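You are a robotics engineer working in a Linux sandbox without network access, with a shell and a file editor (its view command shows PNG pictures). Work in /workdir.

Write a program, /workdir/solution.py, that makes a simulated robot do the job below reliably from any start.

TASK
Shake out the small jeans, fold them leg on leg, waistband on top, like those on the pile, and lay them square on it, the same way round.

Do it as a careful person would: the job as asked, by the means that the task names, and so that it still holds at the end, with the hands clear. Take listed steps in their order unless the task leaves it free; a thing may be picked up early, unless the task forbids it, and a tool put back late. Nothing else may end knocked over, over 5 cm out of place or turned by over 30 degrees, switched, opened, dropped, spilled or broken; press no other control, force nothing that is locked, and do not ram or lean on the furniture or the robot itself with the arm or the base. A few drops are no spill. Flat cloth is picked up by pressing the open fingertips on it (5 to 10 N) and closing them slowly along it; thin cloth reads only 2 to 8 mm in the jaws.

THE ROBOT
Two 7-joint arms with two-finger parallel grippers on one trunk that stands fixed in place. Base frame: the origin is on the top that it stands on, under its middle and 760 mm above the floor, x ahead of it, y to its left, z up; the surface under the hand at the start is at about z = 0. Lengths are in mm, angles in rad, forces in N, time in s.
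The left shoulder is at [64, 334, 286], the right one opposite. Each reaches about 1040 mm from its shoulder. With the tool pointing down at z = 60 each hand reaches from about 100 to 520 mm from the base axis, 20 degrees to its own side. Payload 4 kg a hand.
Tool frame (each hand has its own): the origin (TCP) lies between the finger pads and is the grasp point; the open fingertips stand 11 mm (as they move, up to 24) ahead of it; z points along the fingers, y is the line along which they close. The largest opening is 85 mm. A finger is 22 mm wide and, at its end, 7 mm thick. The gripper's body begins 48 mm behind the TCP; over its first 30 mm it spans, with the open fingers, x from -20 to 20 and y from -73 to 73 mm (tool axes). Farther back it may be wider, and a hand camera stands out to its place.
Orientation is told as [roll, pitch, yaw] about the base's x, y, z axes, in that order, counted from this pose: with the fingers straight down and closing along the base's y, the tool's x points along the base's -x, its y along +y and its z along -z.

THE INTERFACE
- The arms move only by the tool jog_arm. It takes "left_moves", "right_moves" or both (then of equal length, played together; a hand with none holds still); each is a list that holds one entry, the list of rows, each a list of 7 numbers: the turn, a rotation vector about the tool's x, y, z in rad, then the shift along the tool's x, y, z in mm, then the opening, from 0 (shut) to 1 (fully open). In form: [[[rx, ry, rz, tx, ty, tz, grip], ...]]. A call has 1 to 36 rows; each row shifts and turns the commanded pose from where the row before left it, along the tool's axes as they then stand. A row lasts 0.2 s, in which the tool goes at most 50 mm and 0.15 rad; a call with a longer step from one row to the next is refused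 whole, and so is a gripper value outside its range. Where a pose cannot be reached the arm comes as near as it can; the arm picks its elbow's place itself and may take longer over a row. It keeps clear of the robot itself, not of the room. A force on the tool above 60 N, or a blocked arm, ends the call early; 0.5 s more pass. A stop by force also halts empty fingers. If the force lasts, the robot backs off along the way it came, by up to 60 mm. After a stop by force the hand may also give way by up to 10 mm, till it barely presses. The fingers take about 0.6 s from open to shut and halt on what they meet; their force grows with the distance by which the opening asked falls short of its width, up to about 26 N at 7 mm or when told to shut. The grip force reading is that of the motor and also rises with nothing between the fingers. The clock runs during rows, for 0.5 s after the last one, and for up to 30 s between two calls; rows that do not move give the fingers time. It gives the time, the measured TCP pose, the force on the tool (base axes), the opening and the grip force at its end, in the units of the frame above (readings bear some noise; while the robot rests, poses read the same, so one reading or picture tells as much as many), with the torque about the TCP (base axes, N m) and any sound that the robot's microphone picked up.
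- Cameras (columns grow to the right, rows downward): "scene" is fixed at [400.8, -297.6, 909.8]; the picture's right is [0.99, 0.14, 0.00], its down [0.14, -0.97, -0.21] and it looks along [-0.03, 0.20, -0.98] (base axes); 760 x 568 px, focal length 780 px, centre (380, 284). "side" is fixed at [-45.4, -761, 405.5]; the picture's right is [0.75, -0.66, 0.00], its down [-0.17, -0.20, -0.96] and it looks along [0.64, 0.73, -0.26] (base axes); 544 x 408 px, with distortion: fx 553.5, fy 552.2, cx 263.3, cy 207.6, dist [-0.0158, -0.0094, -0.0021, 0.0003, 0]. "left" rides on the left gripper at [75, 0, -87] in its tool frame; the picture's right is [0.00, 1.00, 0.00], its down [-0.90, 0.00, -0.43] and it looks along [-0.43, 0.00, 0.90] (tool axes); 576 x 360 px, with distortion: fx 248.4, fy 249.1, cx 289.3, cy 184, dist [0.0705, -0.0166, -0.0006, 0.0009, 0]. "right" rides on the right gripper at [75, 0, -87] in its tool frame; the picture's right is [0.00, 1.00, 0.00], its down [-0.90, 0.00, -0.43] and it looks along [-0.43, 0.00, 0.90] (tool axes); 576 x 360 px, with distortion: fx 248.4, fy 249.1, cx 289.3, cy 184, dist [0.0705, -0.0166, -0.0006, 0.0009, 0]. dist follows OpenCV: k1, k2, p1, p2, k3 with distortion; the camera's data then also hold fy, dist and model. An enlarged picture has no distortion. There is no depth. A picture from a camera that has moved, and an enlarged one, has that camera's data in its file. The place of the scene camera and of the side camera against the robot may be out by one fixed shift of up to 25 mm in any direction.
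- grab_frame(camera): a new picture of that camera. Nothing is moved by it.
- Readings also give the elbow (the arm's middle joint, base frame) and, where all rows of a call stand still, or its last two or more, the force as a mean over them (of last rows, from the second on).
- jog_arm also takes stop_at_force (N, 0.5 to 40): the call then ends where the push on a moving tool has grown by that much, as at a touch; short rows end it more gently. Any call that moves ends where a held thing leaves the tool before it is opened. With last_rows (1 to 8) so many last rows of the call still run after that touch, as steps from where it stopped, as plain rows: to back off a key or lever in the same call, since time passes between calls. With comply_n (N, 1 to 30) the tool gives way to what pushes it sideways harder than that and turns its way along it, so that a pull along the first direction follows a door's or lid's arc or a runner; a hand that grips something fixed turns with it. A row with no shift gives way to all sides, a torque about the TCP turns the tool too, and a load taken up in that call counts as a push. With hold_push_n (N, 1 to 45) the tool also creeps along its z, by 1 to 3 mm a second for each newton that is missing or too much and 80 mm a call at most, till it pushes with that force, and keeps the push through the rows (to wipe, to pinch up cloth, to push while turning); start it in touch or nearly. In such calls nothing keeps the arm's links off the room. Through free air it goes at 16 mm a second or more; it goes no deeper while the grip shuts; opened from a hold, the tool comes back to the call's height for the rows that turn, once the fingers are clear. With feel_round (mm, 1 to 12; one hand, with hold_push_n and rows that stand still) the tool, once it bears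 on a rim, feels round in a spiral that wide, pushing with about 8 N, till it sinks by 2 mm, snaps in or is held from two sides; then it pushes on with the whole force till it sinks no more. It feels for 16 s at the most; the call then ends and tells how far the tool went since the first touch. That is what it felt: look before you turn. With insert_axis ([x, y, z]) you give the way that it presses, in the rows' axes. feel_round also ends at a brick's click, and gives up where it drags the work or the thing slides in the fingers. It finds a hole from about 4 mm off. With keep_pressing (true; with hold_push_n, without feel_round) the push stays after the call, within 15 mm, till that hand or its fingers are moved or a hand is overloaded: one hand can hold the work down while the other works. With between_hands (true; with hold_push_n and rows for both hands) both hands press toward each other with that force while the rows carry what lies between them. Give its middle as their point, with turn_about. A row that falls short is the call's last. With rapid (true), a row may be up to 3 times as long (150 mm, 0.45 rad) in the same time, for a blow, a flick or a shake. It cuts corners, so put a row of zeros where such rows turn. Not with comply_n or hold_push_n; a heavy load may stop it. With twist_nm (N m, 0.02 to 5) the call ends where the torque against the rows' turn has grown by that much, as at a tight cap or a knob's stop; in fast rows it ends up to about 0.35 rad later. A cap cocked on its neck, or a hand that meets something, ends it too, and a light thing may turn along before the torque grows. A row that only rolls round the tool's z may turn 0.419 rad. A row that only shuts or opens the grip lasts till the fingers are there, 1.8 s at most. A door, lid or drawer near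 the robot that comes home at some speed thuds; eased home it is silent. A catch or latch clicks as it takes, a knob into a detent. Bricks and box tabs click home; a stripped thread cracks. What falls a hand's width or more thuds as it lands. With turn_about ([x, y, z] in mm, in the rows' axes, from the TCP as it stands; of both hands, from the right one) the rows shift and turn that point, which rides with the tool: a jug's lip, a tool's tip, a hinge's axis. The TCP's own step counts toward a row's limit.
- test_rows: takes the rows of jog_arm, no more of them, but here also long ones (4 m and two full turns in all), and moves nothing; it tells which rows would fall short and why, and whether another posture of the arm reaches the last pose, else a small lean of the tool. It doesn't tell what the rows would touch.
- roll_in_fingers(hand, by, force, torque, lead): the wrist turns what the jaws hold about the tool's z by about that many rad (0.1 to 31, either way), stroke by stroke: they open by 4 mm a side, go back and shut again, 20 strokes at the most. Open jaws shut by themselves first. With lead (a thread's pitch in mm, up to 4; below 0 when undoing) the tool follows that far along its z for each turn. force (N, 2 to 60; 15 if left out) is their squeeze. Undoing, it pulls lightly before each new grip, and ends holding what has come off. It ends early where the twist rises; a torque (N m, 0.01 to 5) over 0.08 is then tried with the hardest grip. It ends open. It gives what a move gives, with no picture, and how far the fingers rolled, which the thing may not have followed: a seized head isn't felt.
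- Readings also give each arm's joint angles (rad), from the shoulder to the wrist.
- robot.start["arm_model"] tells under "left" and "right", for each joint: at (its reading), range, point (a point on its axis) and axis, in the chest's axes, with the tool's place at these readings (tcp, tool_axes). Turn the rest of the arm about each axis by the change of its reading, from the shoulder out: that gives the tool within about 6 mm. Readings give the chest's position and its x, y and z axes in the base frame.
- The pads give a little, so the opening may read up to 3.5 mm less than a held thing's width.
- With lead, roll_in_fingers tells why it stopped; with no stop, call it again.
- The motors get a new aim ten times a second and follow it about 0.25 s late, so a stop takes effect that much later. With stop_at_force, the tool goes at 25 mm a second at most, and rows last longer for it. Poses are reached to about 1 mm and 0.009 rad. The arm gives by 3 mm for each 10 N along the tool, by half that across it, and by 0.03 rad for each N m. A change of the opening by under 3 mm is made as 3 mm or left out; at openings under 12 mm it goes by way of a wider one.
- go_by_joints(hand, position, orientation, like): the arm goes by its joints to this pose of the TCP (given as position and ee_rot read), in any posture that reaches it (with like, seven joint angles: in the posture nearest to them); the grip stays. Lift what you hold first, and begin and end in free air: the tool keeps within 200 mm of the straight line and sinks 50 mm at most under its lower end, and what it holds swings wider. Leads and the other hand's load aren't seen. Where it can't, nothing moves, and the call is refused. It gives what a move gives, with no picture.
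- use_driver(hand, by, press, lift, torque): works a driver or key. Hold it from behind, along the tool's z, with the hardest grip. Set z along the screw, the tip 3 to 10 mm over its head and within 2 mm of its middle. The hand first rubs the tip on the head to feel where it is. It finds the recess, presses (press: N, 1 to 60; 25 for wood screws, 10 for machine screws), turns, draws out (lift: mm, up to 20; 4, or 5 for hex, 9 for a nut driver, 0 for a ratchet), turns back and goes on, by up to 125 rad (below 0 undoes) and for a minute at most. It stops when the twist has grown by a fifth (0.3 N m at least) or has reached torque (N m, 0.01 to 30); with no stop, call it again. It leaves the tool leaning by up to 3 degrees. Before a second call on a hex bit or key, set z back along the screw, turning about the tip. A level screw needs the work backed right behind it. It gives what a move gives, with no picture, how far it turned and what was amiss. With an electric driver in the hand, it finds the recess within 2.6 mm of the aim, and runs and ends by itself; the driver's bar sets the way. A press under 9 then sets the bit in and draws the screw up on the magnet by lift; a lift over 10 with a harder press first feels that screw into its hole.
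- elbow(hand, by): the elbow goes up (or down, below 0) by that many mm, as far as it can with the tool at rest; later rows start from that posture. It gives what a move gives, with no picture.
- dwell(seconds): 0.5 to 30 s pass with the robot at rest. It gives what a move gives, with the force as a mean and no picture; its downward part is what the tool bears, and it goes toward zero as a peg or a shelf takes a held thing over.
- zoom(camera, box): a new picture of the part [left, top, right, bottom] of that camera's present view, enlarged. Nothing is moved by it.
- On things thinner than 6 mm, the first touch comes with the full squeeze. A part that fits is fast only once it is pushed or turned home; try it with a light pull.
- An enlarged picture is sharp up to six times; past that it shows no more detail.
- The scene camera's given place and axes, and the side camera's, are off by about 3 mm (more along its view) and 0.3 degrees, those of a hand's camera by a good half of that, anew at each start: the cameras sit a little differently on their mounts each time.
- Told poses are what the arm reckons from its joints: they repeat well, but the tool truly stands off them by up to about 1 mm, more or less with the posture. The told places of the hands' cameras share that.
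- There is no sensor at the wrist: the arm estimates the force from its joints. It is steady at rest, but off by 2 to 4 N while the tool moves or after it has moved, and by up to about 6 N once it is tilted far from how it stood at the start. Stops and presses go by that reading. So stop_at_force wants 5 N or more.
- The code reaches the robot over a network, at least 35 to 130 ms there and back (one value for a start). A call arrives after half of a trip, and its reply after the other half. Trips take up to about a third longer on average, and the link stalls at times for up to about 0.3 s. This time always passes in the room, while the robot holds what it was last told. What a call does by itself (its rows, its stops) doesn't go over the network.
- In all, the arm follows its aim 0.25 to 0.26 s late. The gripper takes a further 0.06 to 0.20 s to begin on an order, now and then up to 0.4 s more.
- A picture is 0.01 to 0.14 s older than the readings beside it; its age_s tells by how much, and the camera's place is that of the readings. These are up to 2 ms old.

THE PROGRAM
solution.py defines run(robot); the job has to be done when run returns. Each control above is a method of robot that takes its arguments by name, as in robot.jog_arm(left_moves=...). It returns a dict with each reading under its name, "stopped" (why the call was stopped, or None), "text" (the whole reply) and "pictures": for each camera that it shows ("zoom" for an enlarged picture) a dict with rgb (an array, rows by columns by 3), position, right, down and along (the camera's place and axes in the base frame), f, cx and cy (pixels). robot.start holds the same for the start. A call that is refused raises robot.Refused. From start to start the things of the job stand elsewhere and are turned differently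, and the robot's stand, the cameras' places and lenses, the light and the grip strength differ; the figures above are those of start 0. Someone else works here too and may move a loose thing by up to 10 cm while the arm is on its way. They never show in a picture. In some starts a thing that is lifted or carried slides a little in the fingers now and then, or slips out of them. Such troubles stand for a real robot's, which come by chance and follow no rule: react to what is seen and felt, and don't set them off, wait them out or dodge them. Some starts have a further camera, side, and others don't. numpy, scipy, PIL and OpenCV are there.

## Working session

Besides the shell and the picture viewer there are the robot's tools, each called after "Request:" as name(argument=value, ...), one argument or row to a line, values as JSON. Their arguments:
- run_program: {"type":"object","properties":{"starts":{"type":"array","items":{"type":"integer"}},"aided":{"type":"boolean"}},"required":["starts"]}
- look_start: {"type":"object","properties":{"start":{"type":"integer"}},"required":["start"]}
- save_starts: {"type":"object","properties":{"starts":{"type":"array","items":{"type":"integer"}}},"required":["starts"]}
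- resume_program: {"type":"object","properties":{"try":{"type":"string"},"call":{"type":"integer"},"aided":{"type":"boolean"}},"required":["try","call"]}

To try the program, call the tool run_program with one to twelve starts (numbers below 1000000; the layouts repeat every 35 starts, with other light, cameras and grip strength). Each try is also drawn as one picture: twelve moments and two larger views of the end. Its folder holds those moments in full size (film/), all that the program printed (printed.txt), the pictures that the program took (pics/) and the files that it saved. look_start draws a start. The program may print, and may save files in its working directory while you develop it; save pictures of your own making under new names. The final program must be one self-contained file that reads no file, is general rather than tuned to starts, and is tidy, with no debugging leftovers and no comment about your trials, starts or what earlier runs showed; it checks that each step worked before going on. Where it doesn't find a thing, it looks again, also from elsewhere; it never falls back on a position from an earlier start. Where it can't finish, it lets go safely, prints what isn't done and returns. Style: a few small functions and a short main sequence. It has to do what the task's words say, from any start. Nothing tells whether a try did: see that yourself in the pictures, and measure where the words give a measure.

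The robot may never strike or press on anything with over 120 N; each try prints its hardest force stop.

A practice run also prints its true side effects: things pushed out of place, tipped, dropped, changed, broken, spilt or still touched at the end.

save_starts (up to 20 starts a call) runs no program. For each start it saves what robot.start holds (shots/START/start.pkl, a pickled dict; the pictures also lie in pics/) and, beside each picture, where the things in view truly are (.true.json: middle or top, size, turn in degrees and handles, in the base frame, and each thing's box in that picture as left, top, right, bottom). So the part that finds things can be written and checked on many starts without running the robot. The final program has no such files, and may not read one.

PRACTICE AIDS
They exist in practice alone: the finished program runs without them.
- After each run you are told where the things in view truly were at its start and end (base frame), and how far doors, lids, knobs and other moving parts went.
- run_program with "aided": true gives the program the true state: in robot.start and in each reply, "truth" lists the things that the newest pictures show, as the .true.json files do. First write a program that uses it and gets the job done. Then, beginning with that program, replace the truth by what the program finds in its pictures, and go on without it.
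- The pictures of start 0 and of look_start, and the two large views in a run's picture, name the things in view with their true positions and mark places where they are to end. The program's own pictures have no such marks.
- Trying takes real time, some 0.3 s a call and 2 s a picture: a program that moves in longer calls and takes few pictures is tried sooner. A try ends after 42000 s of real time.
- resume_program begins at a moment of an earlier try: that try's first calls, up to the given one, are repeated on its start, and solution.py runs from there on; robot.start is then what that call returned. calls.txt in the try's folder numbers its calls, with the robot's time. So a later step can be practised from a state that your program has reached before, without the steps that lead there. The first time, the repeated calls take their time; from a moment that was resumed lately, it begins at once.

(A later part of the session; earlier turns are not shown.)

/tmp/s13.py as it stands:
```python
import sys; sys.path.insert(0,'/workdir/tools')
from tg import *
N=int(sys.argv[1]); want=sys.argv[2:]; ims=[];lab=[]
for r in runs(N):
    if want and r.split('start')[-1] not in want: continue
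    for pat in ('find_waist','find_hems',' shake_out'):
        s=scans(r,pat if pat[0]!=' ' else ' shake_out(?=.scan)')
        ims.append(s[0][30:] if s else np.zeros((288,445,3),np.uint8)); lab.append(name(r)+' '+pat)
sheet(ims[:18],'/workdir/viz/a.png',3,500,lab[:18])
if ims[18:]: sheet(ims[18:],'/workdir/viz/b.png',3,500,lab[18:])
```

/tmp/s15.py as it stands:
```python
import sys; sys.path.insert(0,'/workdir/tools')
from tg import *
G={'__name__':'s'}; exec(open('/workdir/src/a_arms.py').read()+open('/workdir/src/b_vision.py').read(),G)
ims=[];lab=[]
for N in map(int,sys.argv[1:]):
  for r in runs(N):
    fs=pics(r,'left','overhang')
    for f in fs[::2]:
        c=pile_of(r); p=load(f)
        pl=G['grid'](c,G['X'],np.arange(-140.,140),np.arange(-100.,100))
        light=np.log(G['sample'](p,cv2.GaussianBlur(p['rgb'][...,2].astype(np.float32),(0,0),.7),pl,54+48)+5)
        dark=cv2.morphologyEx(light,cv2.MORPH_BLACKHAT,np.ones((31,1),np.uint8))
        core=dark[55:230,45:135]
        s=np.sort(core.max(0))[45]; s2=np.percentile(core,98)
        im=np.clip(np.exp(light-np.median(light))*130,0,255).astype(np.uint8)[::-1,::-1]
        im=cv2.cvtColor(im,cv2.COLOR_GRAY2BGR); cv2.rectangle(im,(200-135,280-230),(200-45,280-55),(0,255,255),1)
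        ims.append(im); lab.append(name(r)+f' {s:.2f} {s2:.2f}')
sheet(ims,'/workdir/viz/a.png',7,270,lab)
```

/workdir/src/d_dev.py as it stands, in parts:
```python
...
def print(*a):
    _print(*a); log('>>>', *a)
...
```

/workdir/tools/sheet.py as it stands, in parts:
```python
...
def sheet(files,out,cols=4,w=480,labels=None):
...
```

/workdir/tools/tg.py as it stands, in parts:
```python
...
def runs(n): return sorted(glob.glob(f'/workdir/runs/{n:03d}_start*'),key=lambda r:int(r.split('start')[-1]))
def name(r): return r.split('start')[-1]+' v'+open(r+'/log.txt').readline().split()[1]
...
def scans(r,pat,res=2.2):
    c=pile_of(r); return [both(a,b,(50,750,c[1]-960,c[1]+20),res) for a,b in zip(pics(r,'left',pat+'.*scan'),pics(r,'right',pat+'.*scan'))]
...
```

```bash
cd /workdir; for r in runs/013_start{141,142,143,144,153,161,167} runs/014_start{180,185,187}; do echo $r; awk '/pic .*(pat|smooth)/{f=1} /loosen|put_down/{if(f)exit} f&&/^    T/{t=$0} END{print t}' $r/log.txt | cut -c1-330; done; python3 -c "
import json,glob
f=sorted(glob.glob('shots/*/pics/000_scene.true.json')+glob.glob('start0/pics/*scene.true.json'))[0]
print(open(f).read()[:1500].replace('\n','').replace('  ',''))"
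```

```text
runs/013_start141
    T {'centre': [462,390,72],'corners': [[337,450,75],[342,329,60],[587,300,68],[599,483,68]],'top_z': 132,'own_corners': [[499,429,77],[454,444,75],[440,406,124],[458,439,124]],'lies_open': 0.21,'neck': [454,334,95]}
runs/013_start142
    T {'centre': [427,446,71],'corners': [[303,512,66],[301,384,69],[555,362,61],[563,534,75]],'top_z': 121,'own_corners': [[477,474,84],[484,485,74],[327,503,91],[353,499,113]],'lies_open': 0.2,'neck': [326,394,106]}
runs/013_start143
    T {'centre': [261,407,72],'corners': [[141,486,71],[147,342,73],[386,314,71],[393,501,70]],'top_z': 117,'own_corners': [[225,433,77],[289,433,78],[166,442,88],[187,462,102]],'lies_open': 0.21,'neck': [166,343,109]}
runs/013_start144
    T {'centre': [317,356,74],'corners': [[204,445,65],[194,275,81],[411,281,80],[418,455,71]],'top_z': 108,'own_corners': [[329,387,84],[367,381,87],[174,361,72],[223,410,96]],'lies_open': 0.19,'neck': [205,293,108]}
runs/013_start153
    T {'centre': [312,404,71],'corners': [[197,491,70],[210,328,86],[439,315,71],[448,505,63]],'top_z': 115,'own_corners': [[248,405,76],[366,422,70],[215,441,87],[235,459,102]],'lies_open': 0.22,'neck': [216,339,100]}
runs/013_start161
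    T {'centre': [269,303,72],'corners': [[151,393,65],[145,251,59],[391,218,72],[409,390,75]],'top_z': 116,'own_corners': [[219,335,75],[351,323,70],[170,329,90],[210,349,107]],'lies_open': 0.22,'neck': [184,224,106]}
runs/013_start167
    T {'centre': [248,397,71],'corners': [[131,452,63],[140,321,86],[383,311,65],[387,490,68]],'top_z': 121,'own_corners': [[178,397,83],[275,443,67],[131,421,97],[164,452,109]],'lies_open': 0.21,'neck': [154,330,105]}
runs/014_start180
    T {'centre': [301,335,69],'corners': [[210,409,43],[188,254,30],[442,249,68],[435,411,77]],'top_z': 117,'own_corners': [[215,299,41],[235,379,93],[182,360,55],[189,355,104]],'lies_open': 0.2,'neck': [188,254,30]}
runs/014_start185
    T {'centre': [308,402,75],'corners': [[168,456,69],[176,328,66],[410,324,71],[404,494,85]],'top_z': 116,'own_corners': [[301,428,90],[338,505,57],[178,433,83],[211,451,100]],'lies_open': 0.2,'neck': [190,347,104]}
runs/014_start187
    T {'centre': [409,62,73],'corners': [[323,142,73],[274,-17,66],[528,-22,69],[515,153,66]],'top_z': 113,'own_corners': [[382,36,81],[435,102,74],[292,103,66],[277,85,96]],'lies_open': 0.2,'neck': [275,-15,56]}
{"time_s": 0.0, "things": [{"name": "small blue jeans", "centre": [517.0, -310.0, 27.0], "corners": [[404.0, -388.0, 8.0], [563.0, -490.0, 8.0], [582.0, -196.0, 46.0], [490.0, -131.0, 9.0]], "top_z": 106.0, "own_corners": [[517.0, -466.0, 19.0], [577.0, -370.0, 24.0], [595.0, -243.0, 10.0], [518.0, -332.0, 6.0]], "lies_open": 0.26, "neck": [516.0, -269.0, 2.0], "box": [364, 299, 566, 568]}, {"name": "folded small jeans", "centre": [325.0, 164.0, 40.0], "size": [199.0, 264.0, 27.0], "yaw": 91.0, "tilt": 0, "foot_top_z": [27.0, 54.0], "box": [251, 0, 476, 123]}, {"name": "folded small jeans", "centre": [332.0, 168.0, 13.0], "size": [199.0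, 264.0, 27.0], "yaw": 89.0, "tilt": 0, "foot_top_z": [-1.0, 28.0], "box": [274, 0, 482, 129]}]}
```

```bash
cd /workdir; for r in runs/013_start{141,142,143,144,153,161,167} runs/014_start{180,185,187}; do echo $r; grep -A1 -E "pic left (fold_legs.find_fold|lift_strip.find_strip)" $r/log.txt | grep "^    T" | head -2 | sed -E "s/'corners': \[\[[^a-z]*\]\],//" | cut -c1-230;  grep -E "   strip" $r/log.txt | head -1; done; python3 - <<'E'
import sys; sys.path.insert(0,'/workdir/tools')
from tg import *
ims=[];lab=[]
for r in runs(13)+runs(14):
    s=scans(r,'find_strip',1.6)
    if s: ims.append(s[0][60:400]); lab.append(name(r))
sheet(ims,'viz/a.png',3,612,lab)
E
```

```text
runs/013_start141
    T {'centre': [412,-102,6],'top_z': 34,'own_corners': [[246,-438,19],[539,-418,26],[558,239,13],[303,259,18]],'lies_open': 0.92,'neck': [429,254,2]}
   strip 194.7 725.6 [[-80.3,-95.3,-100.7,-109.6,-113.8,-103.1,-92.1,-85.4,-80.7,-72.0,-73.0],[73.4,80.1,80.4,74.8,71.8,66.8,62.7,57.5,50.5,49.7,47.8]]
runs/013_start142
   strip 195.1 722.1 [[-71.3,-79.3,-91.7,-99.6,-102.6,-94.5,-82.7,-76.8,-74.6,-76.1,-76.8],[65.4,75.5,83.4,84.7,77.1,75.0,70.8,62.7,56.7,60.0,59.7]]
runs/013_start143
   strip 199.0 733.6 [[-68.4,-83.0,-93.7,-104.1,-109.5,-100.6,-86.9,-83.1,-78.6,-71.4,-69.6],[66.3,78.0,85.8,85.3,80.9,76.7,73.9,68.5,64.1,57.3,51.3]]
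runs/013_start144
   strip 202.3 742.6 [[-74.9,-88.1,-96.2,-107.4,-112.3,-107.4,-86.3,-89.5,-84.6,-77.4,-72.4],[72.0,78.9,83.9,78.2,67.7,68.7,67.0,84.6,87.5,82.3,76.4]]
runs/013_start153
   strip 201.1 729.4 [[-67.9,-86.1,-96.4,-104.9,-110.9,-105.0,-85.0,-85.1,-81.2,-69.3,-65.4],[64.3,76.2,84.3,85.8,82.0,77.5,75.7,73.8,71.2,65.2,55.2]]
runs/013_start161
   strip 185.8 730.3 [[-73.0,-82.6,-96.1,-105.7,-111.0,-102.7,-88.2,-83.9,-77.4,-71.0,-70.5],[65.1,67.6,68.1,70.6,67.0,63.5,63.9,62.4,60.9,59.3,57.8]]
runs/013_start167
   strip 201.2 727.8 [[-75.9,-85.9,-102.9,-110.0,-118.3,-108.7,-88.9,-93.5,-89.9,-81.3,-89.6],[67.7,75.3,80.7,65.9,65.1,59.0,52.2,42.4,39.6,41.7,42.9]]
runs/014_start180
   strip 206.4 710.5 [[-74.6,-90.7,-106.8,-119.0,-128.7,-118.8,-92.7,-114.7,-114.6,-114.5,-110.5],[65.9,73.9,76.0,73.7,60.0,53.6,46.1,37.6,27.9,18.1,22.5]]
runs/014_start185
   strip 193.3 737.1 [[-55.4,-80.3,-94.0,-101.6,-107.3,-98.7,-86.2,-81.7,-77.1,-72.6,-73.8],[65.5,78.2,82.7,84.7,69.3,62.3,60.6,53.2,47.9,50.5,50.4]]
runs/014_start187
   strip 186.0 729.0 [[-68.9,-72.6,-86.3,-92.0,-97.5,-91.2,-83.1,-76.7,-74.5,-73.9,-69.9],[63.2,69.7,79.9,84.3,74.6,68.9,65.2,59.5,59.8,60.1,56.4]]
```

View /workdir/viz/a.png

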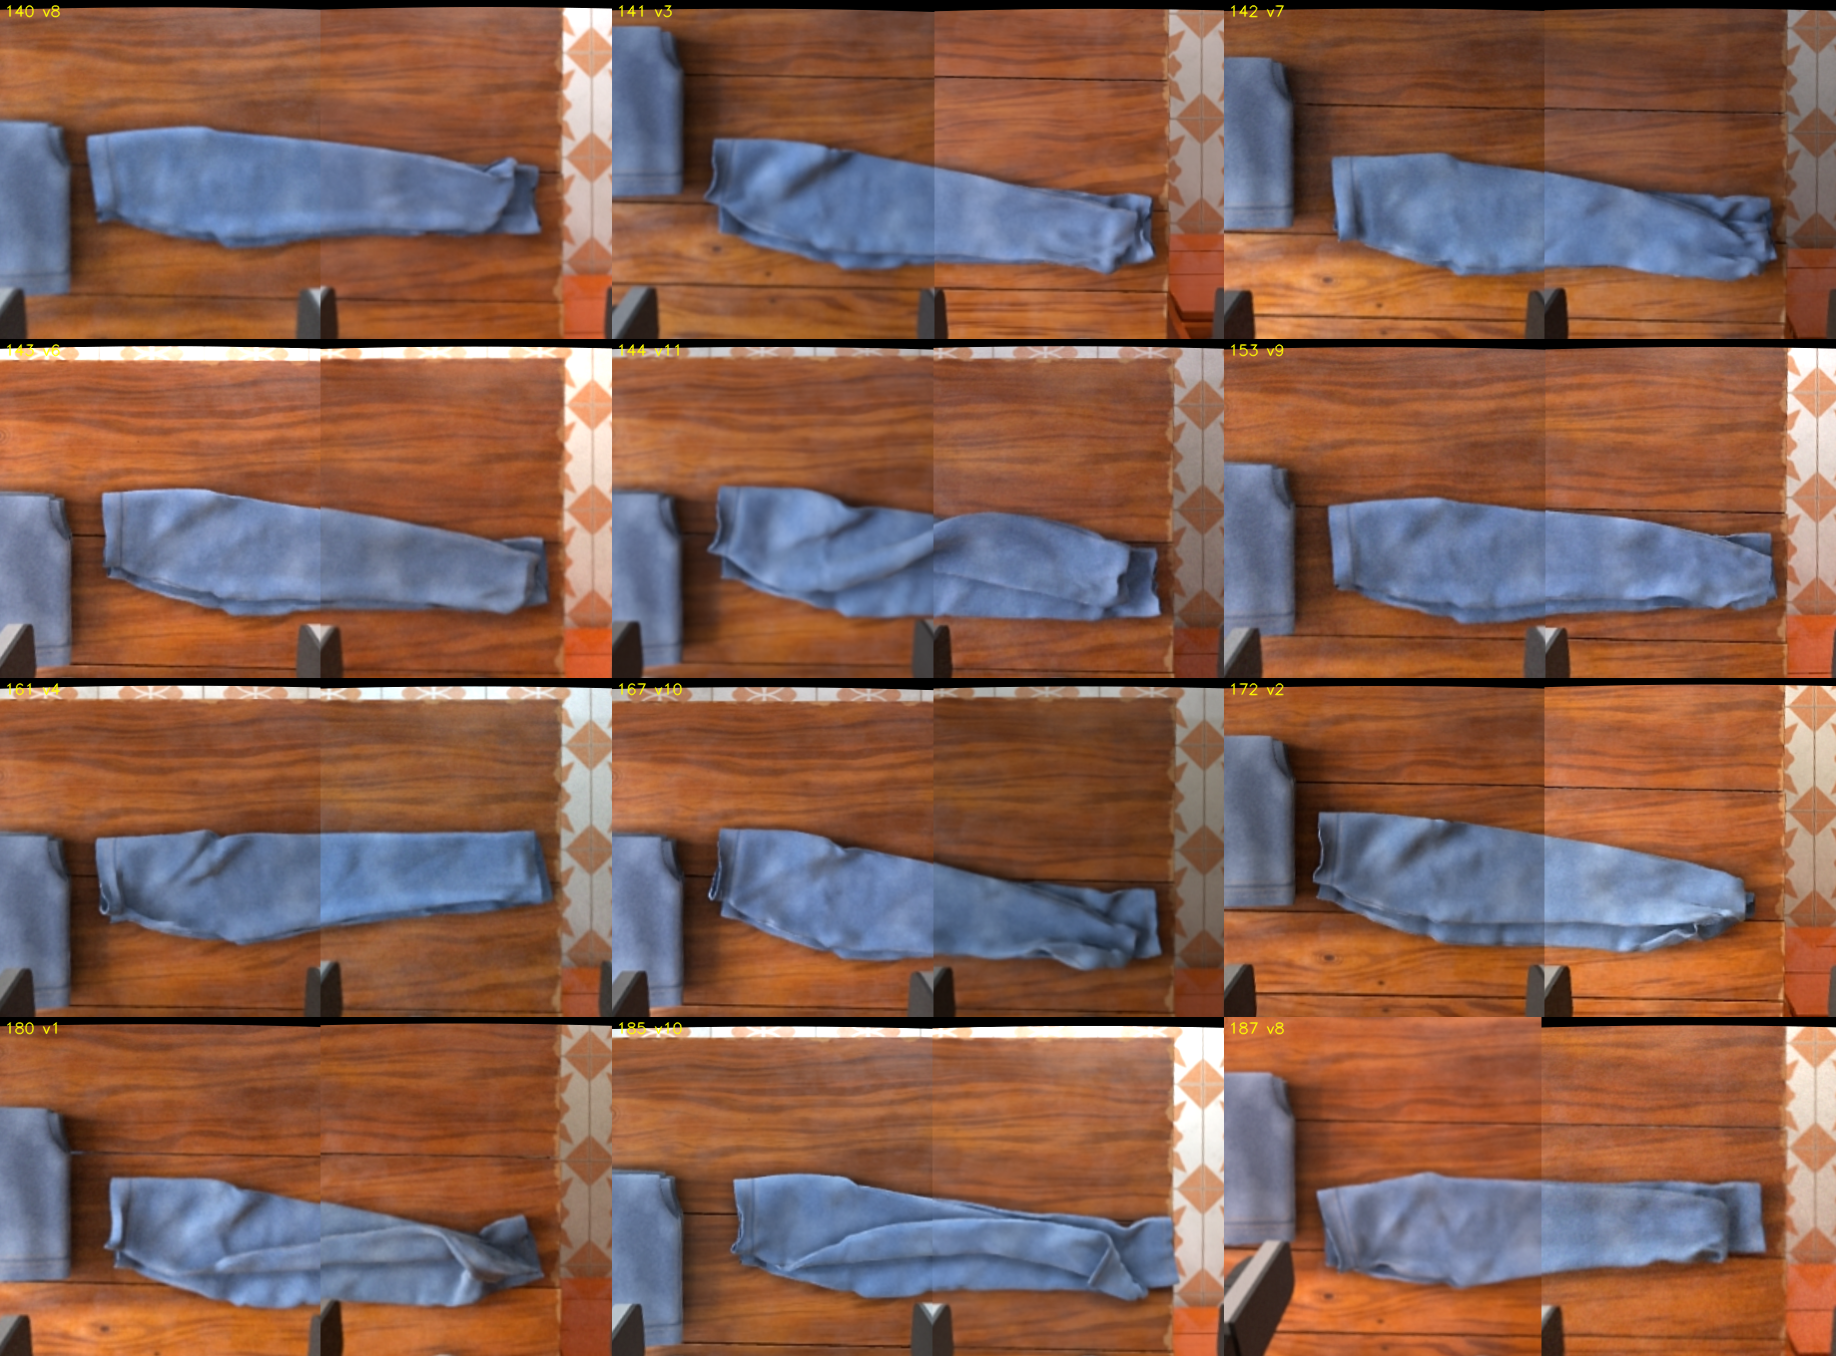

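```bash
cd /workdir; for r in runs/013_start{140,141,142,143,144,153,161,167} runs/014_start{180,185,187}; do echo -n "$r "; awk '/lift_strip.pinch/{exit} /^    T/{t=$0} END{print t}' $r/log.txt | sed -E "s/'corners': \[\[[^a-z]*\]\],//" | cut -c1-230; done; grep -E "stack" runs/013_start161/log.txt | sed -E 's/ q\[[^]]*\]//g; s/ F\[[^]]*\]//g' | cut -c1-190; grep -c . runs/013_start161/log.txt; grep -E "^#[0-9]+ \[" runs/013_start161/log.txt | awk '{split($3,a,"."); if(a[1]!=p){print $2,a[1]; p=a[1]}}'
```

```text
runs/013_start140     T {'centre': [351,-322,9],'top_z': 48,'own_corners': [[286,-676,13],[357,-585,7],[323,22,40],[303,24,18]],'lies_open': 0.5,'neck': [429,40,5]}
runs/013_start141     T {'centre': [314,-77,9],'top_z': 35,'own_corners': [[243,-438,16],[233,-381,6],[341,283,27],[286,262,17]],'lies_open': 0.51,'neck': [410,269,2]}
runs/013_start142     T {'centre': [301,-46,10],'top_z': 44,'own_corners': [[244,-397,10],[228,-362,10],[279,295,40],[290,305,17]],'lies_open': 0.49,'neck': [403,309,15]}
runs/013_start143     T {'centre': [303,-83,9],'top_z': 51,'own_corners': [[233,-437,12],[244,-393,8],[299,263,48],[277,261,20]],'lies_open': 0.5,'neck': [398,271,3]}
runs/013_start144     T {'centre': [303,-130,11],'top_z': 49,'own_corners': [[221,-491,19],[243,-436,7],[316,226,27],[273,207,17]],'lies_open': 0.53,'neck': [398,210,2]}
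runs/013_start153     T {'centre': [299,-93,9],'top_z': 46,'own_corners': [[241,-445,13],[248,-401,22],[274,253,41],[262,252,19]],'lies_open': 0.52,'neck': [383,265,4]}
runs/013_start161     T {'centre': [334,-182,9],'top_z': 54,'own_corners': [[303,-547,4],[305,-529,12],[291,160,50],[270,158,9]],'lies_open': 0.49,'neck': [397,176,7]}
runs/013_start167     T {'centre': [288,-79,10],'top_z': 52,'own_corners': [[214,-440,14],[219,-368,11],[309,270,40],[279,261,16]],'lies_open': 0.48,'neck': [402,261,2]}
runs/014_start180     T {'centre': [287,-139,12],'top_z': 67,'own_corners': [[237,-486,10],[232,-413,21],[296,211,39],[260,200,17]],'lies_open': 0.49,'neck': [383,205,2]}
runs/014_start185     T {'centre': [296,-109,11],'top_z': 51,'own_corners': [[233,-471,8],[236,-334,44],[287,235,46],[262,229,15]],'lies_open': 0.48,'neck': [385,238,3]}
runs/014_start187     T {'centre': [318,-429,11],'top_z': 44,'own_corners': [[283,-778,13],[296,-664,14],[251,-102,36],[260,-81,15]],'lies_open': 0.47,'neck': [373,-67,19]}
#107 [274.3/6713] stack.move s0 l:[405,297,321] w6.7 L[-2,3] Y-90 E[110,314,703] r:[174,297,305] w8.8 L[-18,29] Y-90 E[108,-118,646] 
#108 [276.7/6799] stack s0 l:[405,298,320] w6.7 L[-2,3] Y-90 E[110,314,703] r:[172,290,304] w8.8 L[-19,29] Y-90 E[103,-123,650] 
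#112 [279.2/6878] stack.move s0 l:[472,300,208] w6.7 L[-2,3] Y-90 E[203,281,678] r:[174,290,203] w8.8 L[-19,29] Y-90 E[118,-94,630] 
#113 [281.0/6941] stack.move s0 l:[471,300,208] w6.7 L[-2,3] Y-90 E[202,281,679] r:[258,298,76] w9.1 L[-19,29] Y-90 E[194,-34,554] 
#114 pic scene pre stack.stroke_out
#115 pic side pre stack.stroke_out
#116 [282.4/6993] stack.stroke_out s0 l:[471,300,208] w6.7 L[-2,3] Y-90 E[203,281,679] r:[258,297,75] w14.4 L[-19,29] Y-90 E[193,-34,554] 
#117 [284.7/7069] stack.stroke_out.move s1 l:[471,300,208] w6.7 L[-2,3] Y-90 E[202,281,679] r:[356,298,82] w40.3 L[-16,34] Y-90 E[248,-46,533] 
#118 [286.1/7119] stack.stroke_out.lift_clear.move s5 l:[471,299,208] w6.7 L[-2,3] Y-90 E[202,281,679] r:[352,307,188] w85.1 L[-14,57] Y-90 E[271,-127,588] 
#119 [288.5/7196] stack.move s0 l:[471,300,208] w6.7 L[-2,3] Y-90 E[203,281,679] r:[280,25,448] w85.1 L[1,22] Y0 E[67,-329,707] 
#121 [291.5/7317] stack.move s0 l:[240,284,98] w6.7 L[-8,5] Y-90 E[135,294,698] r:[280,25,448] w85.1 L[1,22] Y0 E[67,-328,707] 
#123 pic scene pre stack.stroke_out
#124 pic side pre stack.stroke_out
#125 [293.0/7398] stack.stroke_out s0 l:[240,284,99] w14.1 L[-8,5] Y-90 E[134,294,698] r:[280,25,448] w85.1 L[1,22] Y0 E[67,-328,707] 
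#126 [294.8/7474] stack.stroke_out.move s1 l:[169,286,99] w60.0 L[-20,10] Y-90 E[152,271,692] r:[280,25,448] w85.1 L[1,22] Y0 E[67,-328,707] 
#127 [296.0/7505] stack.stroke_out.lift_clear.move s0 l:[169,286,207] w85.1 L[-19,10] Y-90 E[56,340,706] r:[280,26,448] w85.1 L[1,22] Y0 E[67,-328,707] 
235
[7.9/21] park
[17.8/49] find_pile
[21.4/58] open_waist
[102.2/2713] shake_out
[226.7/5267] fold_legs
[249.5/6116] follow_pile
[253.0/6126] lift_strip
[274.3/6713] stack
[298.1/7533] pat
[312.1/7826] overhang
[318.0/7851] put_down
[327.9/7882] loosen
[378.0/9643] put_down
[392.3/9748] find_loose_end
```

```bash
cd /workdir; for r in runs/014_start176 runs/014_start177 runs/013_start141 runs/013_start142; do echo $r; grep -E "open_waist.shake_and_lay" $r/log.txt | head -7 | sed -E 's/l:.* r:/r:/; s/ F\[[^]]*\]//g' | cut -c1-260; done; grep -B2 -A2 -iE "blocked|slipped" runs/014_start{178,185,179,190}/log.txt | grep -v " pic \|    T" | sed -E 's/ q\[[^]]*\]//g; s/ E\[[^]]*\]//g; s/runs.014_start//' | cut -c1-250 | head -40
```

```text
runs/014_start176
#31 [64.7/1618] open_waist.shake_and_lay.move s1 r:[270,380,747] w7.8 L[18,71] Y0 E[40,-130,656] q[-1.5,-0.5,-2.0,0.6,-1.0,1.0,-0.9] 
#32 [78.7/2147] open_waist.shake_and_lay.shake s0 r:[270,380,748] w7.8 L[18,71] Y0 E[36,-125,653] q[-1.5,-0.5,-2.0,0.6,-1.1,1.0,-0.9] 
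#33 [84.4/2351] open_waist.shake_and_lay.shake.rest s0 r:[270,380,747] w7.8 L[18,71] Y0 E[36,-124,653] q[-1.5,-0.5,-2.0,0.6,-1.1,1.0,-0.9] 
#34 [88.7/2522] open_waist.shake_and_lay.move s1 r:[266,-80,376] w7.8 L[-2,25] Y0 E[87,-470,682] q[-1.3,0.4,-2.1,1.8,-0.0,1.2,-0.8] stopped in row 16 (right hand): the arm was blocked (upper arm on something outside); the 
#85 [192.6/4866] open_waist.shake_and_lay.move s1 r:[269,380,748] w2.2 L[21,70] Y-0 E[35,-132,657] q[-1.5,-0.5,-2.1,0.6,-0.9,1.0,-1.0] 
#86 [207.1/5355] open_waist.shake_and_lay.shake s0 r:[271,380,748] w2.2 L[21,70] Y0 E[31,-125,653] q[-1.5,-0.5,-2.0,0.6,-1.0,1.0,-0.9] 
#87 [212.8/5558] open_waist.shake_and_lay.shake.rest s0 r:[271,381,746] w2.2 L[21,70] Y-0 E[31,-125,652] q[-1.5,-0.5,-2.0,0.6,-1.0,1.0,-0.9] 
runs/014_start177
#31 [71.2/1788] open_waist.shake_and_lay.move s1 r:[269,434,745] w6.2 L[13,78] Y-0 E[62,-108,644] q[-1.7,-0.5,-2.2,0.6,-1.1,0.9,-0.9] 
#32 [84.2/2283] open_waist.shake_and_lay.shake s0 r:[270,432,745] w6.2 L[12,78] Y0 E[57,-104,641] q[-1.6,-0.6,-2.1,0.6,-1.2,0.9,-0.8] 
#33 [90.0/2491] open_waist.shake_and_lay.shake.rest s0 r:[269,433,745] w6.2 L[13,78] Y0 E[56,-104,641] q[-1.6,-0.6,-2.1,0.6,-1.2,0.9,-0.9] 
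#34 [94.9/2683] open_waist.shake_and_lay.move s1 r:[279,-42,352] w6.2 L[1,27] Y0 E[70,-427,695] q[-1.3,0.2,-2.1,1.9,-0.1,1.1,-0.7] stopped in row 16 (right hand): the arm was blocked (forearm on something outside); the co
#101 [222.9/5665] open_waist.shake_and_lay.move s1 r:[266,431,744] w7.0 L[14,78] Y0 E[235,-139,618] q[0.9,0.7,-1.5,0.6,1.2,0.9,-1.7] 
#102 [235.4/6097] open_waist.shake_and_lay.shake s0 r:[269,432,744] w7.0 L[14,78] Y1 E[234,-145,621] q[0.9,0.7,-1.4,0.6,1.2,0.8,-1.7] 
#103 [241.2/6289] open_waist.shake_and_lay.shake.rest s0 r:[269,432,744] w7.0 L[14,78] Y0 E[234,-145,621] q[0.9,0.7,-1.4,0.6,1.2,0.8,-1.7] 
runs/013_start141
#31 [71.2/1718] open_waist.shake_and_lay.move s1 r:[268,340,745] w7.1 L[18,66] Y0 E[45,-166,673] q[-1.6,-0.4,-2.2,0.6,-0.8,1.1,-1.0] 
#32 [82.8/2184] open_waist.shake_and_lay.shake s0 r:[267,340,745] w7.1 L[18,67] Y1 E[47,-171,676] q[-1.6,-0.4,-2.3,0.6,-0.7,1.1,-1.0] 
#33 [87.0/2344] open_waist.shake_and_lay.move s0 r:[268,-81,334] w7.1 L[-1,28] Y-0 E[40,-435,693] q[-1.6,0.3,-2.2,2.0,-0.2,1.1,-0.5] 
#34 [88.2/2395] open_waist.shake_and_lay.raise_elbow s0 r:[268,-81,334] w7.1 L[-1,27] Y0 E[22,-410,698] q[-1.8,0.2,-2.4,2.0,-0.3,1.1,-0.4]  !!right hand out of reach,approached as far as the arm can:row 1
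#35 [92.0/2556] open_waist.shake_and_lay.move s1 r:[270,-390,12] w7.1 L[-7,12] Y-0 E[347,-277,590] q[-3.0,-0.8,-2.2,2.4,-1.0,0.8,1.6] 
#36 [92.9/2606] open_waist.shake_and_lay.raise_elbow s0 r:[270,-389,13] w7.1 L[-7,12] Y-0 E[338,-288,599] q[-3.0,-0.7,-2.2,2.4,-0.9,0.8,1.6]  !!right hand out of reach,approached as far as the arm can:row 1
runs/013_start142
#31 [66.7/1614] open_waist.shake_and_lay.move s1 r:[267,392,748] w6.8 L[16,73] Y1 E[49,-138,661] q[-1.6,-0.5,-2.2,0.6,-0.9,0.9,-0.9] 
#32 [79.7/2175] open_waist.shake_and_lay.shake s0 r:[266,394,747] w6.8 L[16,73] Y0 E[45,-132,657] q[-1.6,-0.5,-2.2,0.6,-1.0,1.0,-0.9] 
#33 [83.4/2326] open_waist.shake_and_lay.move s0 r:[271,-29,334] w6.8 L[1,29] Y0 E[64,-418,698] q[-1.4,0.2,-2.1,1.9,-0.2,1.0,-0.7] 
#34 [86.3/2442] open_waist.shake_and_lay.move s0 r:[269,-336,14] w6.8 L[-10,11] Y-0 E[244,-509,620] q[-0.7,0.7,-0.7,2.4,0.5,0.5,-0.3] 
#35 [88.1/2524] open_waist.shake_and_lay.raise_elbow s0 r:[270,-336,14] w6.8 L[-10,11] Y-0 E[255,-453,638] q[-0.5,0.6,-0.4,2.4,0.1,0.4,0.1]  !!right hand out of reach,approached as far as the arm can:row 1
178/log.txt-#77 [186.8/4659] shake_out.lay_by_hems.pinch s0 l:[517,147,7] w5.3 F[-1,3,6] L[0,0] Y-13 r:[330,211,5] w6.4 F[0,1,7] L[0,0] Y-7 
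178/log.txt-#78 [187.9/4710] shake_out.lay_by_hems.move s0 l:[516,145,41] w4.4 F[-1,1,0] L[0,0] Y-13 r:[330,209,37] w0.0 F[0,0,1] L[0,0] Y-7 stopped in row 1 (right hand): the held thing left the tool; the commanded pose is now the
178/log.txt:>>> Pinching again: the jeans slipped from a hand
178/log.txt-#79 [189.9/4754] shake_out.lay_by_hems.release s0 l:[516,145,38] w49.7 F[0,1,0] L[0,0] Y-13 r:[329,209,34] w49.7 F[-1,0,1] L[0,0] Y-7 
178/log.txt-#80 [191.6/4762] shake_out.lay_by_hems.release.lift_clear.move s0 l:[516,145,141] w85.1 F[0,-1,0] L[1,-1] Y-13 r:[329,209,137] w85.1 F[0,2,0] L[2,0] Y-7 
--
185/log.txt-#77 [187.2/4778] shake_out.lay_by_hems.pinch s0 l:[509,184,8] w3.2 F[-1,3,7] L[0,0] Y-11 r:[329,188,5] w6.8 F[-2,0,7] L[0,0] Y6 
185/log.txt-#78 [188.2/4814] shake_out.lay_by_hems.move s0 l:[507,183,42] w2.7 F[-1,-2,0] L[0,0] Y-11 r:[328,185,37] w0.0 F[-1,-1,1] L[0,0] Y6 stopped in row 1 (right hand): the held thing left the tool; the commanded pose is now the
185/log.txt:>>> Pinching again: the jeans slipped from a hand
185/log.txt-#79 [190.2/4848] shake_out.lay_by_hems.release s0 l:[507,185,38] w49.6 F[0,-2,0] L[0,0] Y-11 r:[328,185,34] w50.3 F[0,0,0] L[0,0] Y6 
185/log.txt-#80 [192.2/4855] shake_out.lay_by_hems.release.lift_clear.move s0 l:[506,184,142] w84.8 F[-2,-1,0] L[0,0] Y-11 r:[329,185,136] w85.2 F[-1,-1,2] L[0,0] Y6 
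--
179/log.txt-   crowd 5.6
179/log.txt-#87 [258.9/6549] shake_out.shake_and_lay.shake s0 l:[462,338,812] w0.0 F[-1,0,0] L[54,-28] Y0 r:[337,340,813] w3.1 F[-3,2,0] L[19,80] Y180 stopped in row 5 (left hand): the held thing left the tool; the commanded pose is now the 
179/log.txt:>>> This attempt failed: the jeans slipped from a hand
--
190/log.txt-#65 [188.5/5019] shake_out.lay_by_hems.pinch s0 l:[458,103,7] w2.5 F[-1,1,8] L[-18,-4] Y11 r:[376,162,8] w2.2 F[0,2,8] L[20,7] Y18 
190/log.txt-#66 [190.0/5062] shake_out.lay_by_hems.move s0 l:[458,102,42] w2.5 F[0,-1,1] L[-18,-3] Y11 r:[377,160,42] w2.2 F[1,0,0] L[21,7] Y18 
190/log.txt:#67 [194.1/5195] shake_out.lay_by_hems.shake_and_lay.move s1 l:[461,373,756] w2.2 F[-6,1,0] L[49,-5] Y-1 r:[329,379,768] w2.2 F[6,-2,-3] L[17,76] Y-3 stopped in row 13 (left hand): the arm was blocked; the commanded pose is now the measur
190/log.txt:>>> This attempt failed: stopped in row 13 (left hand): the arm was blocked; the commanded pose is now the measured one
```

```bash
cd /workdir; grep -h "blocked" runs/014_start17{6,7}/log.txt | grep "^#" | sed -E 's/l:.* r:/r:/; s/ F\[[^]]*\]//g' | cut -c1-200; echo; for r in runs/013_start141 runs/013_start142 runs/013_start148; do echo $r; grep -E "^#[0-9]+ \[" $r/log.txt | sed -E 's/l:.* r:/r:/; s/ F\[[^]]*\]//g; s/ w[0-9.]+//' | awk '{match($0,/E\[[^]]*\]/); split(substr($0,RSTART+2,RLENGTH-3),e,","); if(e[2]<-380 && e[1]<200 && $5!=p) print; p=$5}' | cut -c1-170 | head -14; done; cat tools/dry.py | head -70
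```

```text
#34 [88.7/2522] open_waist.shake_and_lay.move s1 r:[266,-80,376] w7.8 L[-2,25] Y0 E[87,-470,682] q[-1.3,0.4,-2.1,1.8,-0.0,1.2,-0.8] stopped in row 16 (right hand): the arm was blocked (upper arm on so
#88 [217.0/5692] open_waist.shake_and_lay.move s1 r:[270,-70,384] w2.2 L[-2,26] Y0 E[78,-458,687] q[-1.3,0.3,-2.1,1.8,-0.1,1.2,-0.8] stopped in row 16 (right hand): the arm was blocked (upper arm on s
#34 [94.9/2683] open_waist.shake_and_lay.move s1 r:[279,-42,352] w6.2 L[1,27] Y0 E[70,-427,695] q[-1.3,0.2,-2.1,1.9,-0.1,1.1,-0.7] stopped in row 16 (right hand): the arm was blocked (forearm on somet
#105 [249.0/6539] open_waist.shake_and_lay.raise_elbow s0 r:[265,-58,344] w7.0 L[0,27] Y1 E[86,-463,684] q[-1.3,0.3,-2.1,1.9,-0.0,1.1,-0.8] stopped (right hand): the arm was blocked (forearm on someth

runs/013_start141
#33 [87.0/2344] open_waist.shake_and_lay.move s0 r:[268,-81,334] L[-1,28] Y-0 E[40,-435,693] q[-1.6,0.3,-2.2,2.0,-0.2,1.1,-0.5] 
#53 [154.0/3933] shake_out.release.lift_clear.move s0 r:[313,-387,112] L[2,16] Y0 E[135,-418,690] q[-0.8,0.3,-0.3,2.3,-0.3,0.7,0.8] 
#54 [158.4/3949] shake_out.lay_by_hems.find_hems.scan.swing s0 r:[313,-390,122] L[2,16] Y0 E[135,-419,690] q[-0.8,0.3,-0.3,2.3,-0.3,0.7,0.8] 
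#71 [211.3/5673] shake_out.lay_by_hems.stroke_out.lift_clear.move s0 r:[292,-450,118] L[-4,12] Y-0 E[143,-426,687] q[-0.8,0.3,-0.2,2.2,-0.1,0.9,0.7] 
#72 [215.0/5684] shake_out.scan.swing s0 r:[293,-452,129] L[-4,12] Y-0 E[143,-426,687] q[-0.8,0.3,-0.2,2.2,-0.1,0.9,0.7] 
runs/013_start142
#33 [83.4/2326] open_waist.shake_and_lay.move s0 r:[271,-29,334] L[1,29] Y0 E[64,-418,698] q[-1.4,0.2,-2.1,1.9,-0.2,1.0,-0.7] 
#37 [90.6/2615] open_waist.release.lift_clear.move s0 r:[268,-333,114] L[-10,11] Y-0 E[144,-406,691] q[-0.7,0.3,-0.5,2.3,-0.0,0.8,0.2] 
#38 [94.3/2643] shake_out.find_waist.scan.swing s0 r:[270,-335,123] L[-10,11] Y0 E[145,-407,691] q[-0.7,0.3,-0.5,2.3,-0.0,0.8,0.2] 
#52 [137.4/3813] shake_out.release.lift_clear.move s0 r:[316,-333,113] L[1,19] Y-0 E[141,-411,691] q[-0.7,0.3,-0.4,2.3,-0.3,0.7,0.6] 
#53 [141.2/3848] shake_out.lay_by_hems.find_hems.scan.swing s0 r:[316,-335,123] L[1,19] Y-0 E[141,-411,691] q[-0.7,0.3,-0.4,2.3,-0.3,0.7,0.6] 
#70 [184.6/4942] shake_out.lay_by_hems.stroke_out.lift_clear.move s0 r:[295,-409,120] L[-5,13] Y0 E[147,-405,691] q[-0.7,0.3,-0.2,2.2,-0.1,0.8,0.6] 
#71 [188.4/4951] shake_out.scan.swing s0 r:[296,-412,131] L[-5,13] Y0 E[148,-405,691] q[-0.7,0.3,-0.2,2.2,-0.1,0.8,0.6] 
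runs/013_start148
#33 [86.8/2332] open_waist.shake_and_lay.move s0 r:[268,-27,332] L[0,29] Y0 E[69,-422,697] q[-1.3,0.2,-2.1,1.9,-0.2,1.0,-0.7] 
#34 [88.0/2378] open_waist.shake_and_lay.raise_elbow s0 r:[269,-26,333] L[0,29] Y0 E[56,-409,699] q[-1.4,0.2,-2.2,1.9,-0.2,1.0,-0.6]  !!right hand out of reach,approached
#38 [95.6/2689] open_waist.release.lift_clear.move s0 r:[268,-335,114] L[-9,11] Y-1 E[140,-411,691] q[-0.7,0.3,-0.6,2.3,-0.0,0.8,0.2] 
#39 [99.4/2704] shake_out.find_waist.scan.swing s0 r:[269,-337,123] L[-10,11] Y-0 E[141,-412,691] q[-0.7,0.3,-0.6,2.3,-0.0,0.8,0.2] 
#53 [150.7/3964] shake_out.release.lift_clear.move s0 r:[321,-334,114] L[2,19] Y-0 E[145,-404,691] q[-0.7,0.3,-0.3,2.3,-0.4,0.7,0.7] 
#54 [154.5/3975] shake_out.lay_by_hems.find_hems.scan.swing s0 r:[320,-337,123] L[2,19] Y-0 E[145,-404,691] q[-0.7,0.3,-0.3,2.3,-0.4,0.7,0.7] 
#71 [207.7/5277] shake_out.lay_by_hems.stroke_out.lift_clear.move s0 r:[295,-404,119] L[-5,13] Y0 E[143,-417,689] q[-0.8,0.3,-0.3,2.2,-0.1,0.8,0.5] 
#72 [211.7/5289] shake_out.scan.swing s0 r:[296,-407,130] L[-5,13] Y0 E[143,-417,689] q[-0.8,0.3,-0.3,2.2,-0.1,0.8,0.5] 
import os,sys,glob,json,time,copy,re; sys.path.insert(0,'/workdir/tools')
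from lib import *; from mock import Mock
n=int(sys.argv[1]); verbose=len(sys.argv)>2
G={'__name__':'sol'}; exec(open('/workdir/solution.py').read(),G)
def pile(s):
    th=[t for f in glob.glob(f'/workdir/shots/{s}/pics/000_*.true.json') for t in json.load(open(f))['things']]
    return np.array([t for t in th if 'folded' in t['name'] and t['centre'][2]>25][0]['centre'][:2])
C=pile(n); PILE=G['Pile'](C,G['unit'](np.radians(-47. if n==6 else 0.)),np.array([132,100.]))
def shape(poly):
    ch=np.zeros(G['SHAPE'],np.uint8); G['paint'](ch,np.array(poly,float),1); return G['PLACES'][ch>0]
def seen(*a,**k):
    w=G['where'](); x=G['lane'](PILE); h=105 if C[1]>300 else 75
    half=[(0,0),(133,0),(163,100),(175,160),(178,230),(h+58,710),(h-58,710),(0,235)]
    full=half+[(-u,s) for u,s in half[::-1]]
    if 'loose' in w: return shape([C+(190,-470)+np.array(p) for p in[(-120,-100),(0,-230),(60,-220),(110,0),(60,130),(-100,110)]])
    if 'hems' in w and 'find_hems' in w: return shape([(x+u,C[1]-150-710+s) for u,s in[(0,0),(133,0),(178,220),(163,710),(47,710),(0,235),(-47,710),(-163,710),(-178,220),(-133,0)]])
    if 'strip' in w: return shape([(x-u,C[1]-145-s) for u,s in half])
    return shape([(x+u,C[1]-145-s) for u,s in full])
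class M(Mock):
    def grab_frame(s,camera): return {'pictures':{camera:None}}
m=M(n); m.r['stopped']=None; back={}
def LOG(s):
    st=re.search(r' s(\d+) l:',s)
    if verbose and ' pic ' not in s or s.startswith('>>>') or (st and int(st[1])>12) or 'sway' in s or ('crowd' in s and float(s.split()[-1])>10): print(re.sub(r' (F|E%s)\[[^]]*\]|np.float64|array'%('' if len(sys.argv)>3 else '|q'),'',re.sub(r'(\.\d\d)\d+',r'\1',s))[:230])
G['LOG']=LOG; G['variant']=lambda name:int(os.environ.get('V',n)); G['_print']=lambda *a:None; G['WORKING_TIME']=int(os.environ.get('T',50))
G['left_behind']=lambda *a:False; G['rumpled']=lambda *a:.6; G['jeans_in']=seen; G['pile_in']=lambda p:PILE; G['stitching']=lambda *a:0
G['patches']=lambda *a:[shape([C+p for p in[(-130,-100),(130,-100),(130,100),(-130,100)]])]
def tail(arms,pile,spot=None):
    arms.look(left=spot); return {'left':(spot+[-50,-30],np.array([0,-1.]))}
G['find_tail']=tail
print('====',n,C); t0=time.time(); G['run'](m); print([b[:4] for b in m.bad[:8]],round(m.t),round(time.time()-t0))

for h in('left','right'):
    T=np.array([[t[0],*t[2:]] for t in m.trace if t[1]==h]); k=T[:,1].argmin(); w=np.hypot(np.maximum(T[:,1]-(C[0]-380),0),np.maximum(T[:,2]-(C[1]-912),0))
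    print('   elbow',h,'wall gap',T[k,1]-(C[0]-640),'at',T[k,0],*(('wardrobe',w.min().round(),'at',T[w.argmin(),0]) if h=='right' else ()))
```

```bash
cd /workdir; python3 /tmp/s13.py 13 140 152 148 155; cp viz/a.png viz/c.png; python3 /tmp/s13.py 14 175 187 200 198; python3 -c "
import cv2,numpy as np
a,b=cv2.imread('viz/c.png'),cv2.imread('viz/a.png'); cv2.imwrite('viz/a.png',cv2.resize(np.hstack([a,b]),None,fx=.7,fy=.7,interpolation=cv2.INTER_AREA))"; grep -h ">>>" runs/013_start{140,152,148,155}/log.txt | cut -c1-100
```

```text
>>> Pinching again: the fingers have not caught all layers
>>> Pinching again: the fingers have not caught all layers
>>> Pinching again: the fingers have not caught all layers
>>> Starting again: the fingers do not catch both legs
>>> time up
>>> Starting again: the legs do not lie side by side
>>> time up
>>> Shaking again: the jeans do not lie flat
>>> time up
>>> Shaking again: the jeans do not lie flat
>>> Starting again: the waistband does not lie open
>>> time up
```

View /workdir/viz/a.png

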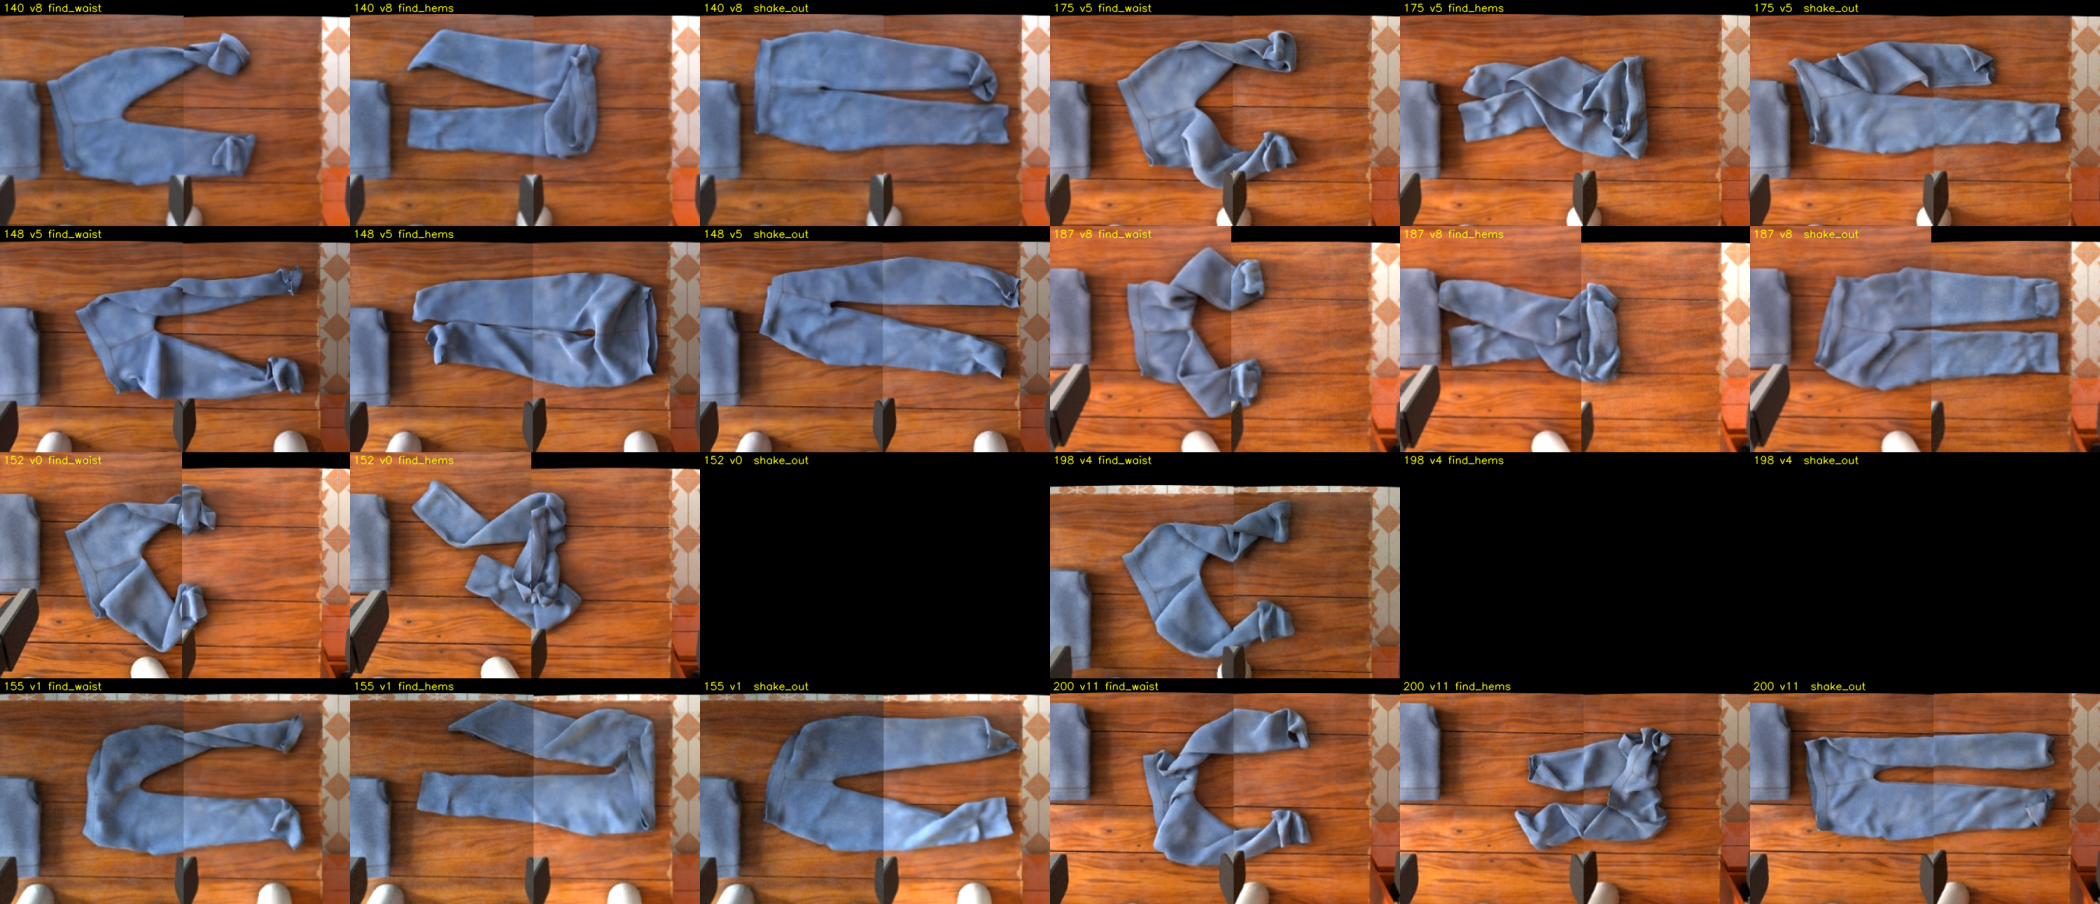

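```bash
cd /workdir; for r in runs/013_* runs/014_*; do echo "$(basename $r) $(grep -h '   flat' $r/log.txt | uniq | sed 's/   flat//' | tr '\n' '|' | sed 's/\.[0-9]//g')"; done; python3 /tmp/s15.py 13 2>&1 | tail -12; grep -hE "pat.(touch.)?rest" runs/013_start{143,153,161}/log.txt | cut -c1-80
```

```text
013_start140  730 [265,304,323,288,261,247,238] 86| 730 [265,304,322,287,261,247,238] 86|
013_start141  745 [276,329,351,291,266,258,243] 80| 746 [281,331,354,291,267,260,243] 78| 743 [282,330,357,292,268,259,235] 78|
013_start142  727 [275,326,360,284,260,250,215] 90| 727 [275,326,360,284,259,251,214] 90|
013_start143  719 [271,326,353,286,261,246,222] 84| 719 [272,326,354,286,261,247,222] 84|
013_start144  746 [276,330,355,290,273,253,229] 80| 747 [276,331,355,290,273,254,229] 80|
013_start148  732 [190,238,269,274,257,243,202] 76|
013_start152 
013_start153  717 [268,324,356,288,262,245,212] 88| 717 [269,325,356,287,262,246,212] 88|
013_start155  688 [308,347,354,275,231,215,131] 76|
013_start161  722 [272,315,337,286,260,245,233] 84| 722 [273,315,338,286,260,245,233] 84|
013_start167  741 [278,329,362,279,265,257,216] 82| 742 [280,331,363,279,266,257,216] 82|
013_start172  716 [274,327,358,284,261,247,189] 82| 717 [274,327,358,283,261,246,189] 82|
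014_start175  718 [245,264,292,272,251,212,118] 102|
014_start176 
014_start177  665 [255,322,342,268,251,237,173] 90|
014_start178  650 [270,325,353,229,271,286,101] 78| 724 [220,276,311,280,263,250,185] 78|
014_start179  604 [303,438,460,283,181,106,0] 40|
014_start180  715 [276,328,363,273,270,260,237] 84| 717 [276,326,362,274,271,262,239] 84|
014_start183  512 [245,402,444,189,122,0,0] 130|
014_start185  722 [268,329,361,274,231,249,196] 88| 722 [269,330,361,273,232,248,196] 88|
014_start187  693 [258,308,332,283,269,247,213] 76| 693 [258,308,332,283,269,249,213] 76|
014_start190 
014_start198 
014_start200  690 [254,283,288,237,229,227,216] 96| 696 [255,267,273,240,226,230,221] 86|
#126 [284.4/8012] pat.touch.rest s0 l:[176,393,98] w85.1 F[1,0,1] L[-27,0] Y-0 E
#127 [285.4/8040] pat.rest s0 l:[173,393,92] w85.1 F[1,1,2] L[-27,0] Y-0 E[253,2
#133 [290.3/8140] pat.touch.rest s0 l:[384,418,92] w85.1 F[2,1,3] L[-4,0] Y0 E[2
#134 [291.2/8171] pat.rest s0 l:[383,418,87] w85.1 F[1,1,3] L[-4,0] Y-0 E[268,26
#127 [307.7/8205] pat.touch.rest s0 l:[223,389,90] w85.2 F[0,2,0] L[-18,0] Y0 E[
#128 [308.7/8243] pat.rest s0 l:[220,389,81] w85.2 F[1,0,2] L[-18,0] Y0 E[222,31
#134 [314.3/8350] pat.touch.rest s0 l:[432,414,88] w85.2 F[0,1,1] L[0,0] Y-0 E[2
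#135 [315.4/8382] pat.rest s0 l:[433,414,79] w85.2 F[1,1,0] L[0,0] Y-0 E[270,319
#132 [300.6/7590] pat.touch.rest s0 l:[172,293,94] w85.1 F[2,-1,-1] L[-30,0] Y0 
#133 [301.6/7622] pat.rest s0 l:[168,293,86] w85.1 F[1,-1,0] L[-30,0] Y0 E[235,2
#139 [307.1/7728] pat.touch.rest s0 l:[382,317,91] w85.1 F[1,1,0] L[-6,0] Y-0 E[
#140 [308.1/7764] pat.rest s0 l:[382,317,81] w85.1 F[0,1,1] L[-6,0] Y-0 E[245,29
```

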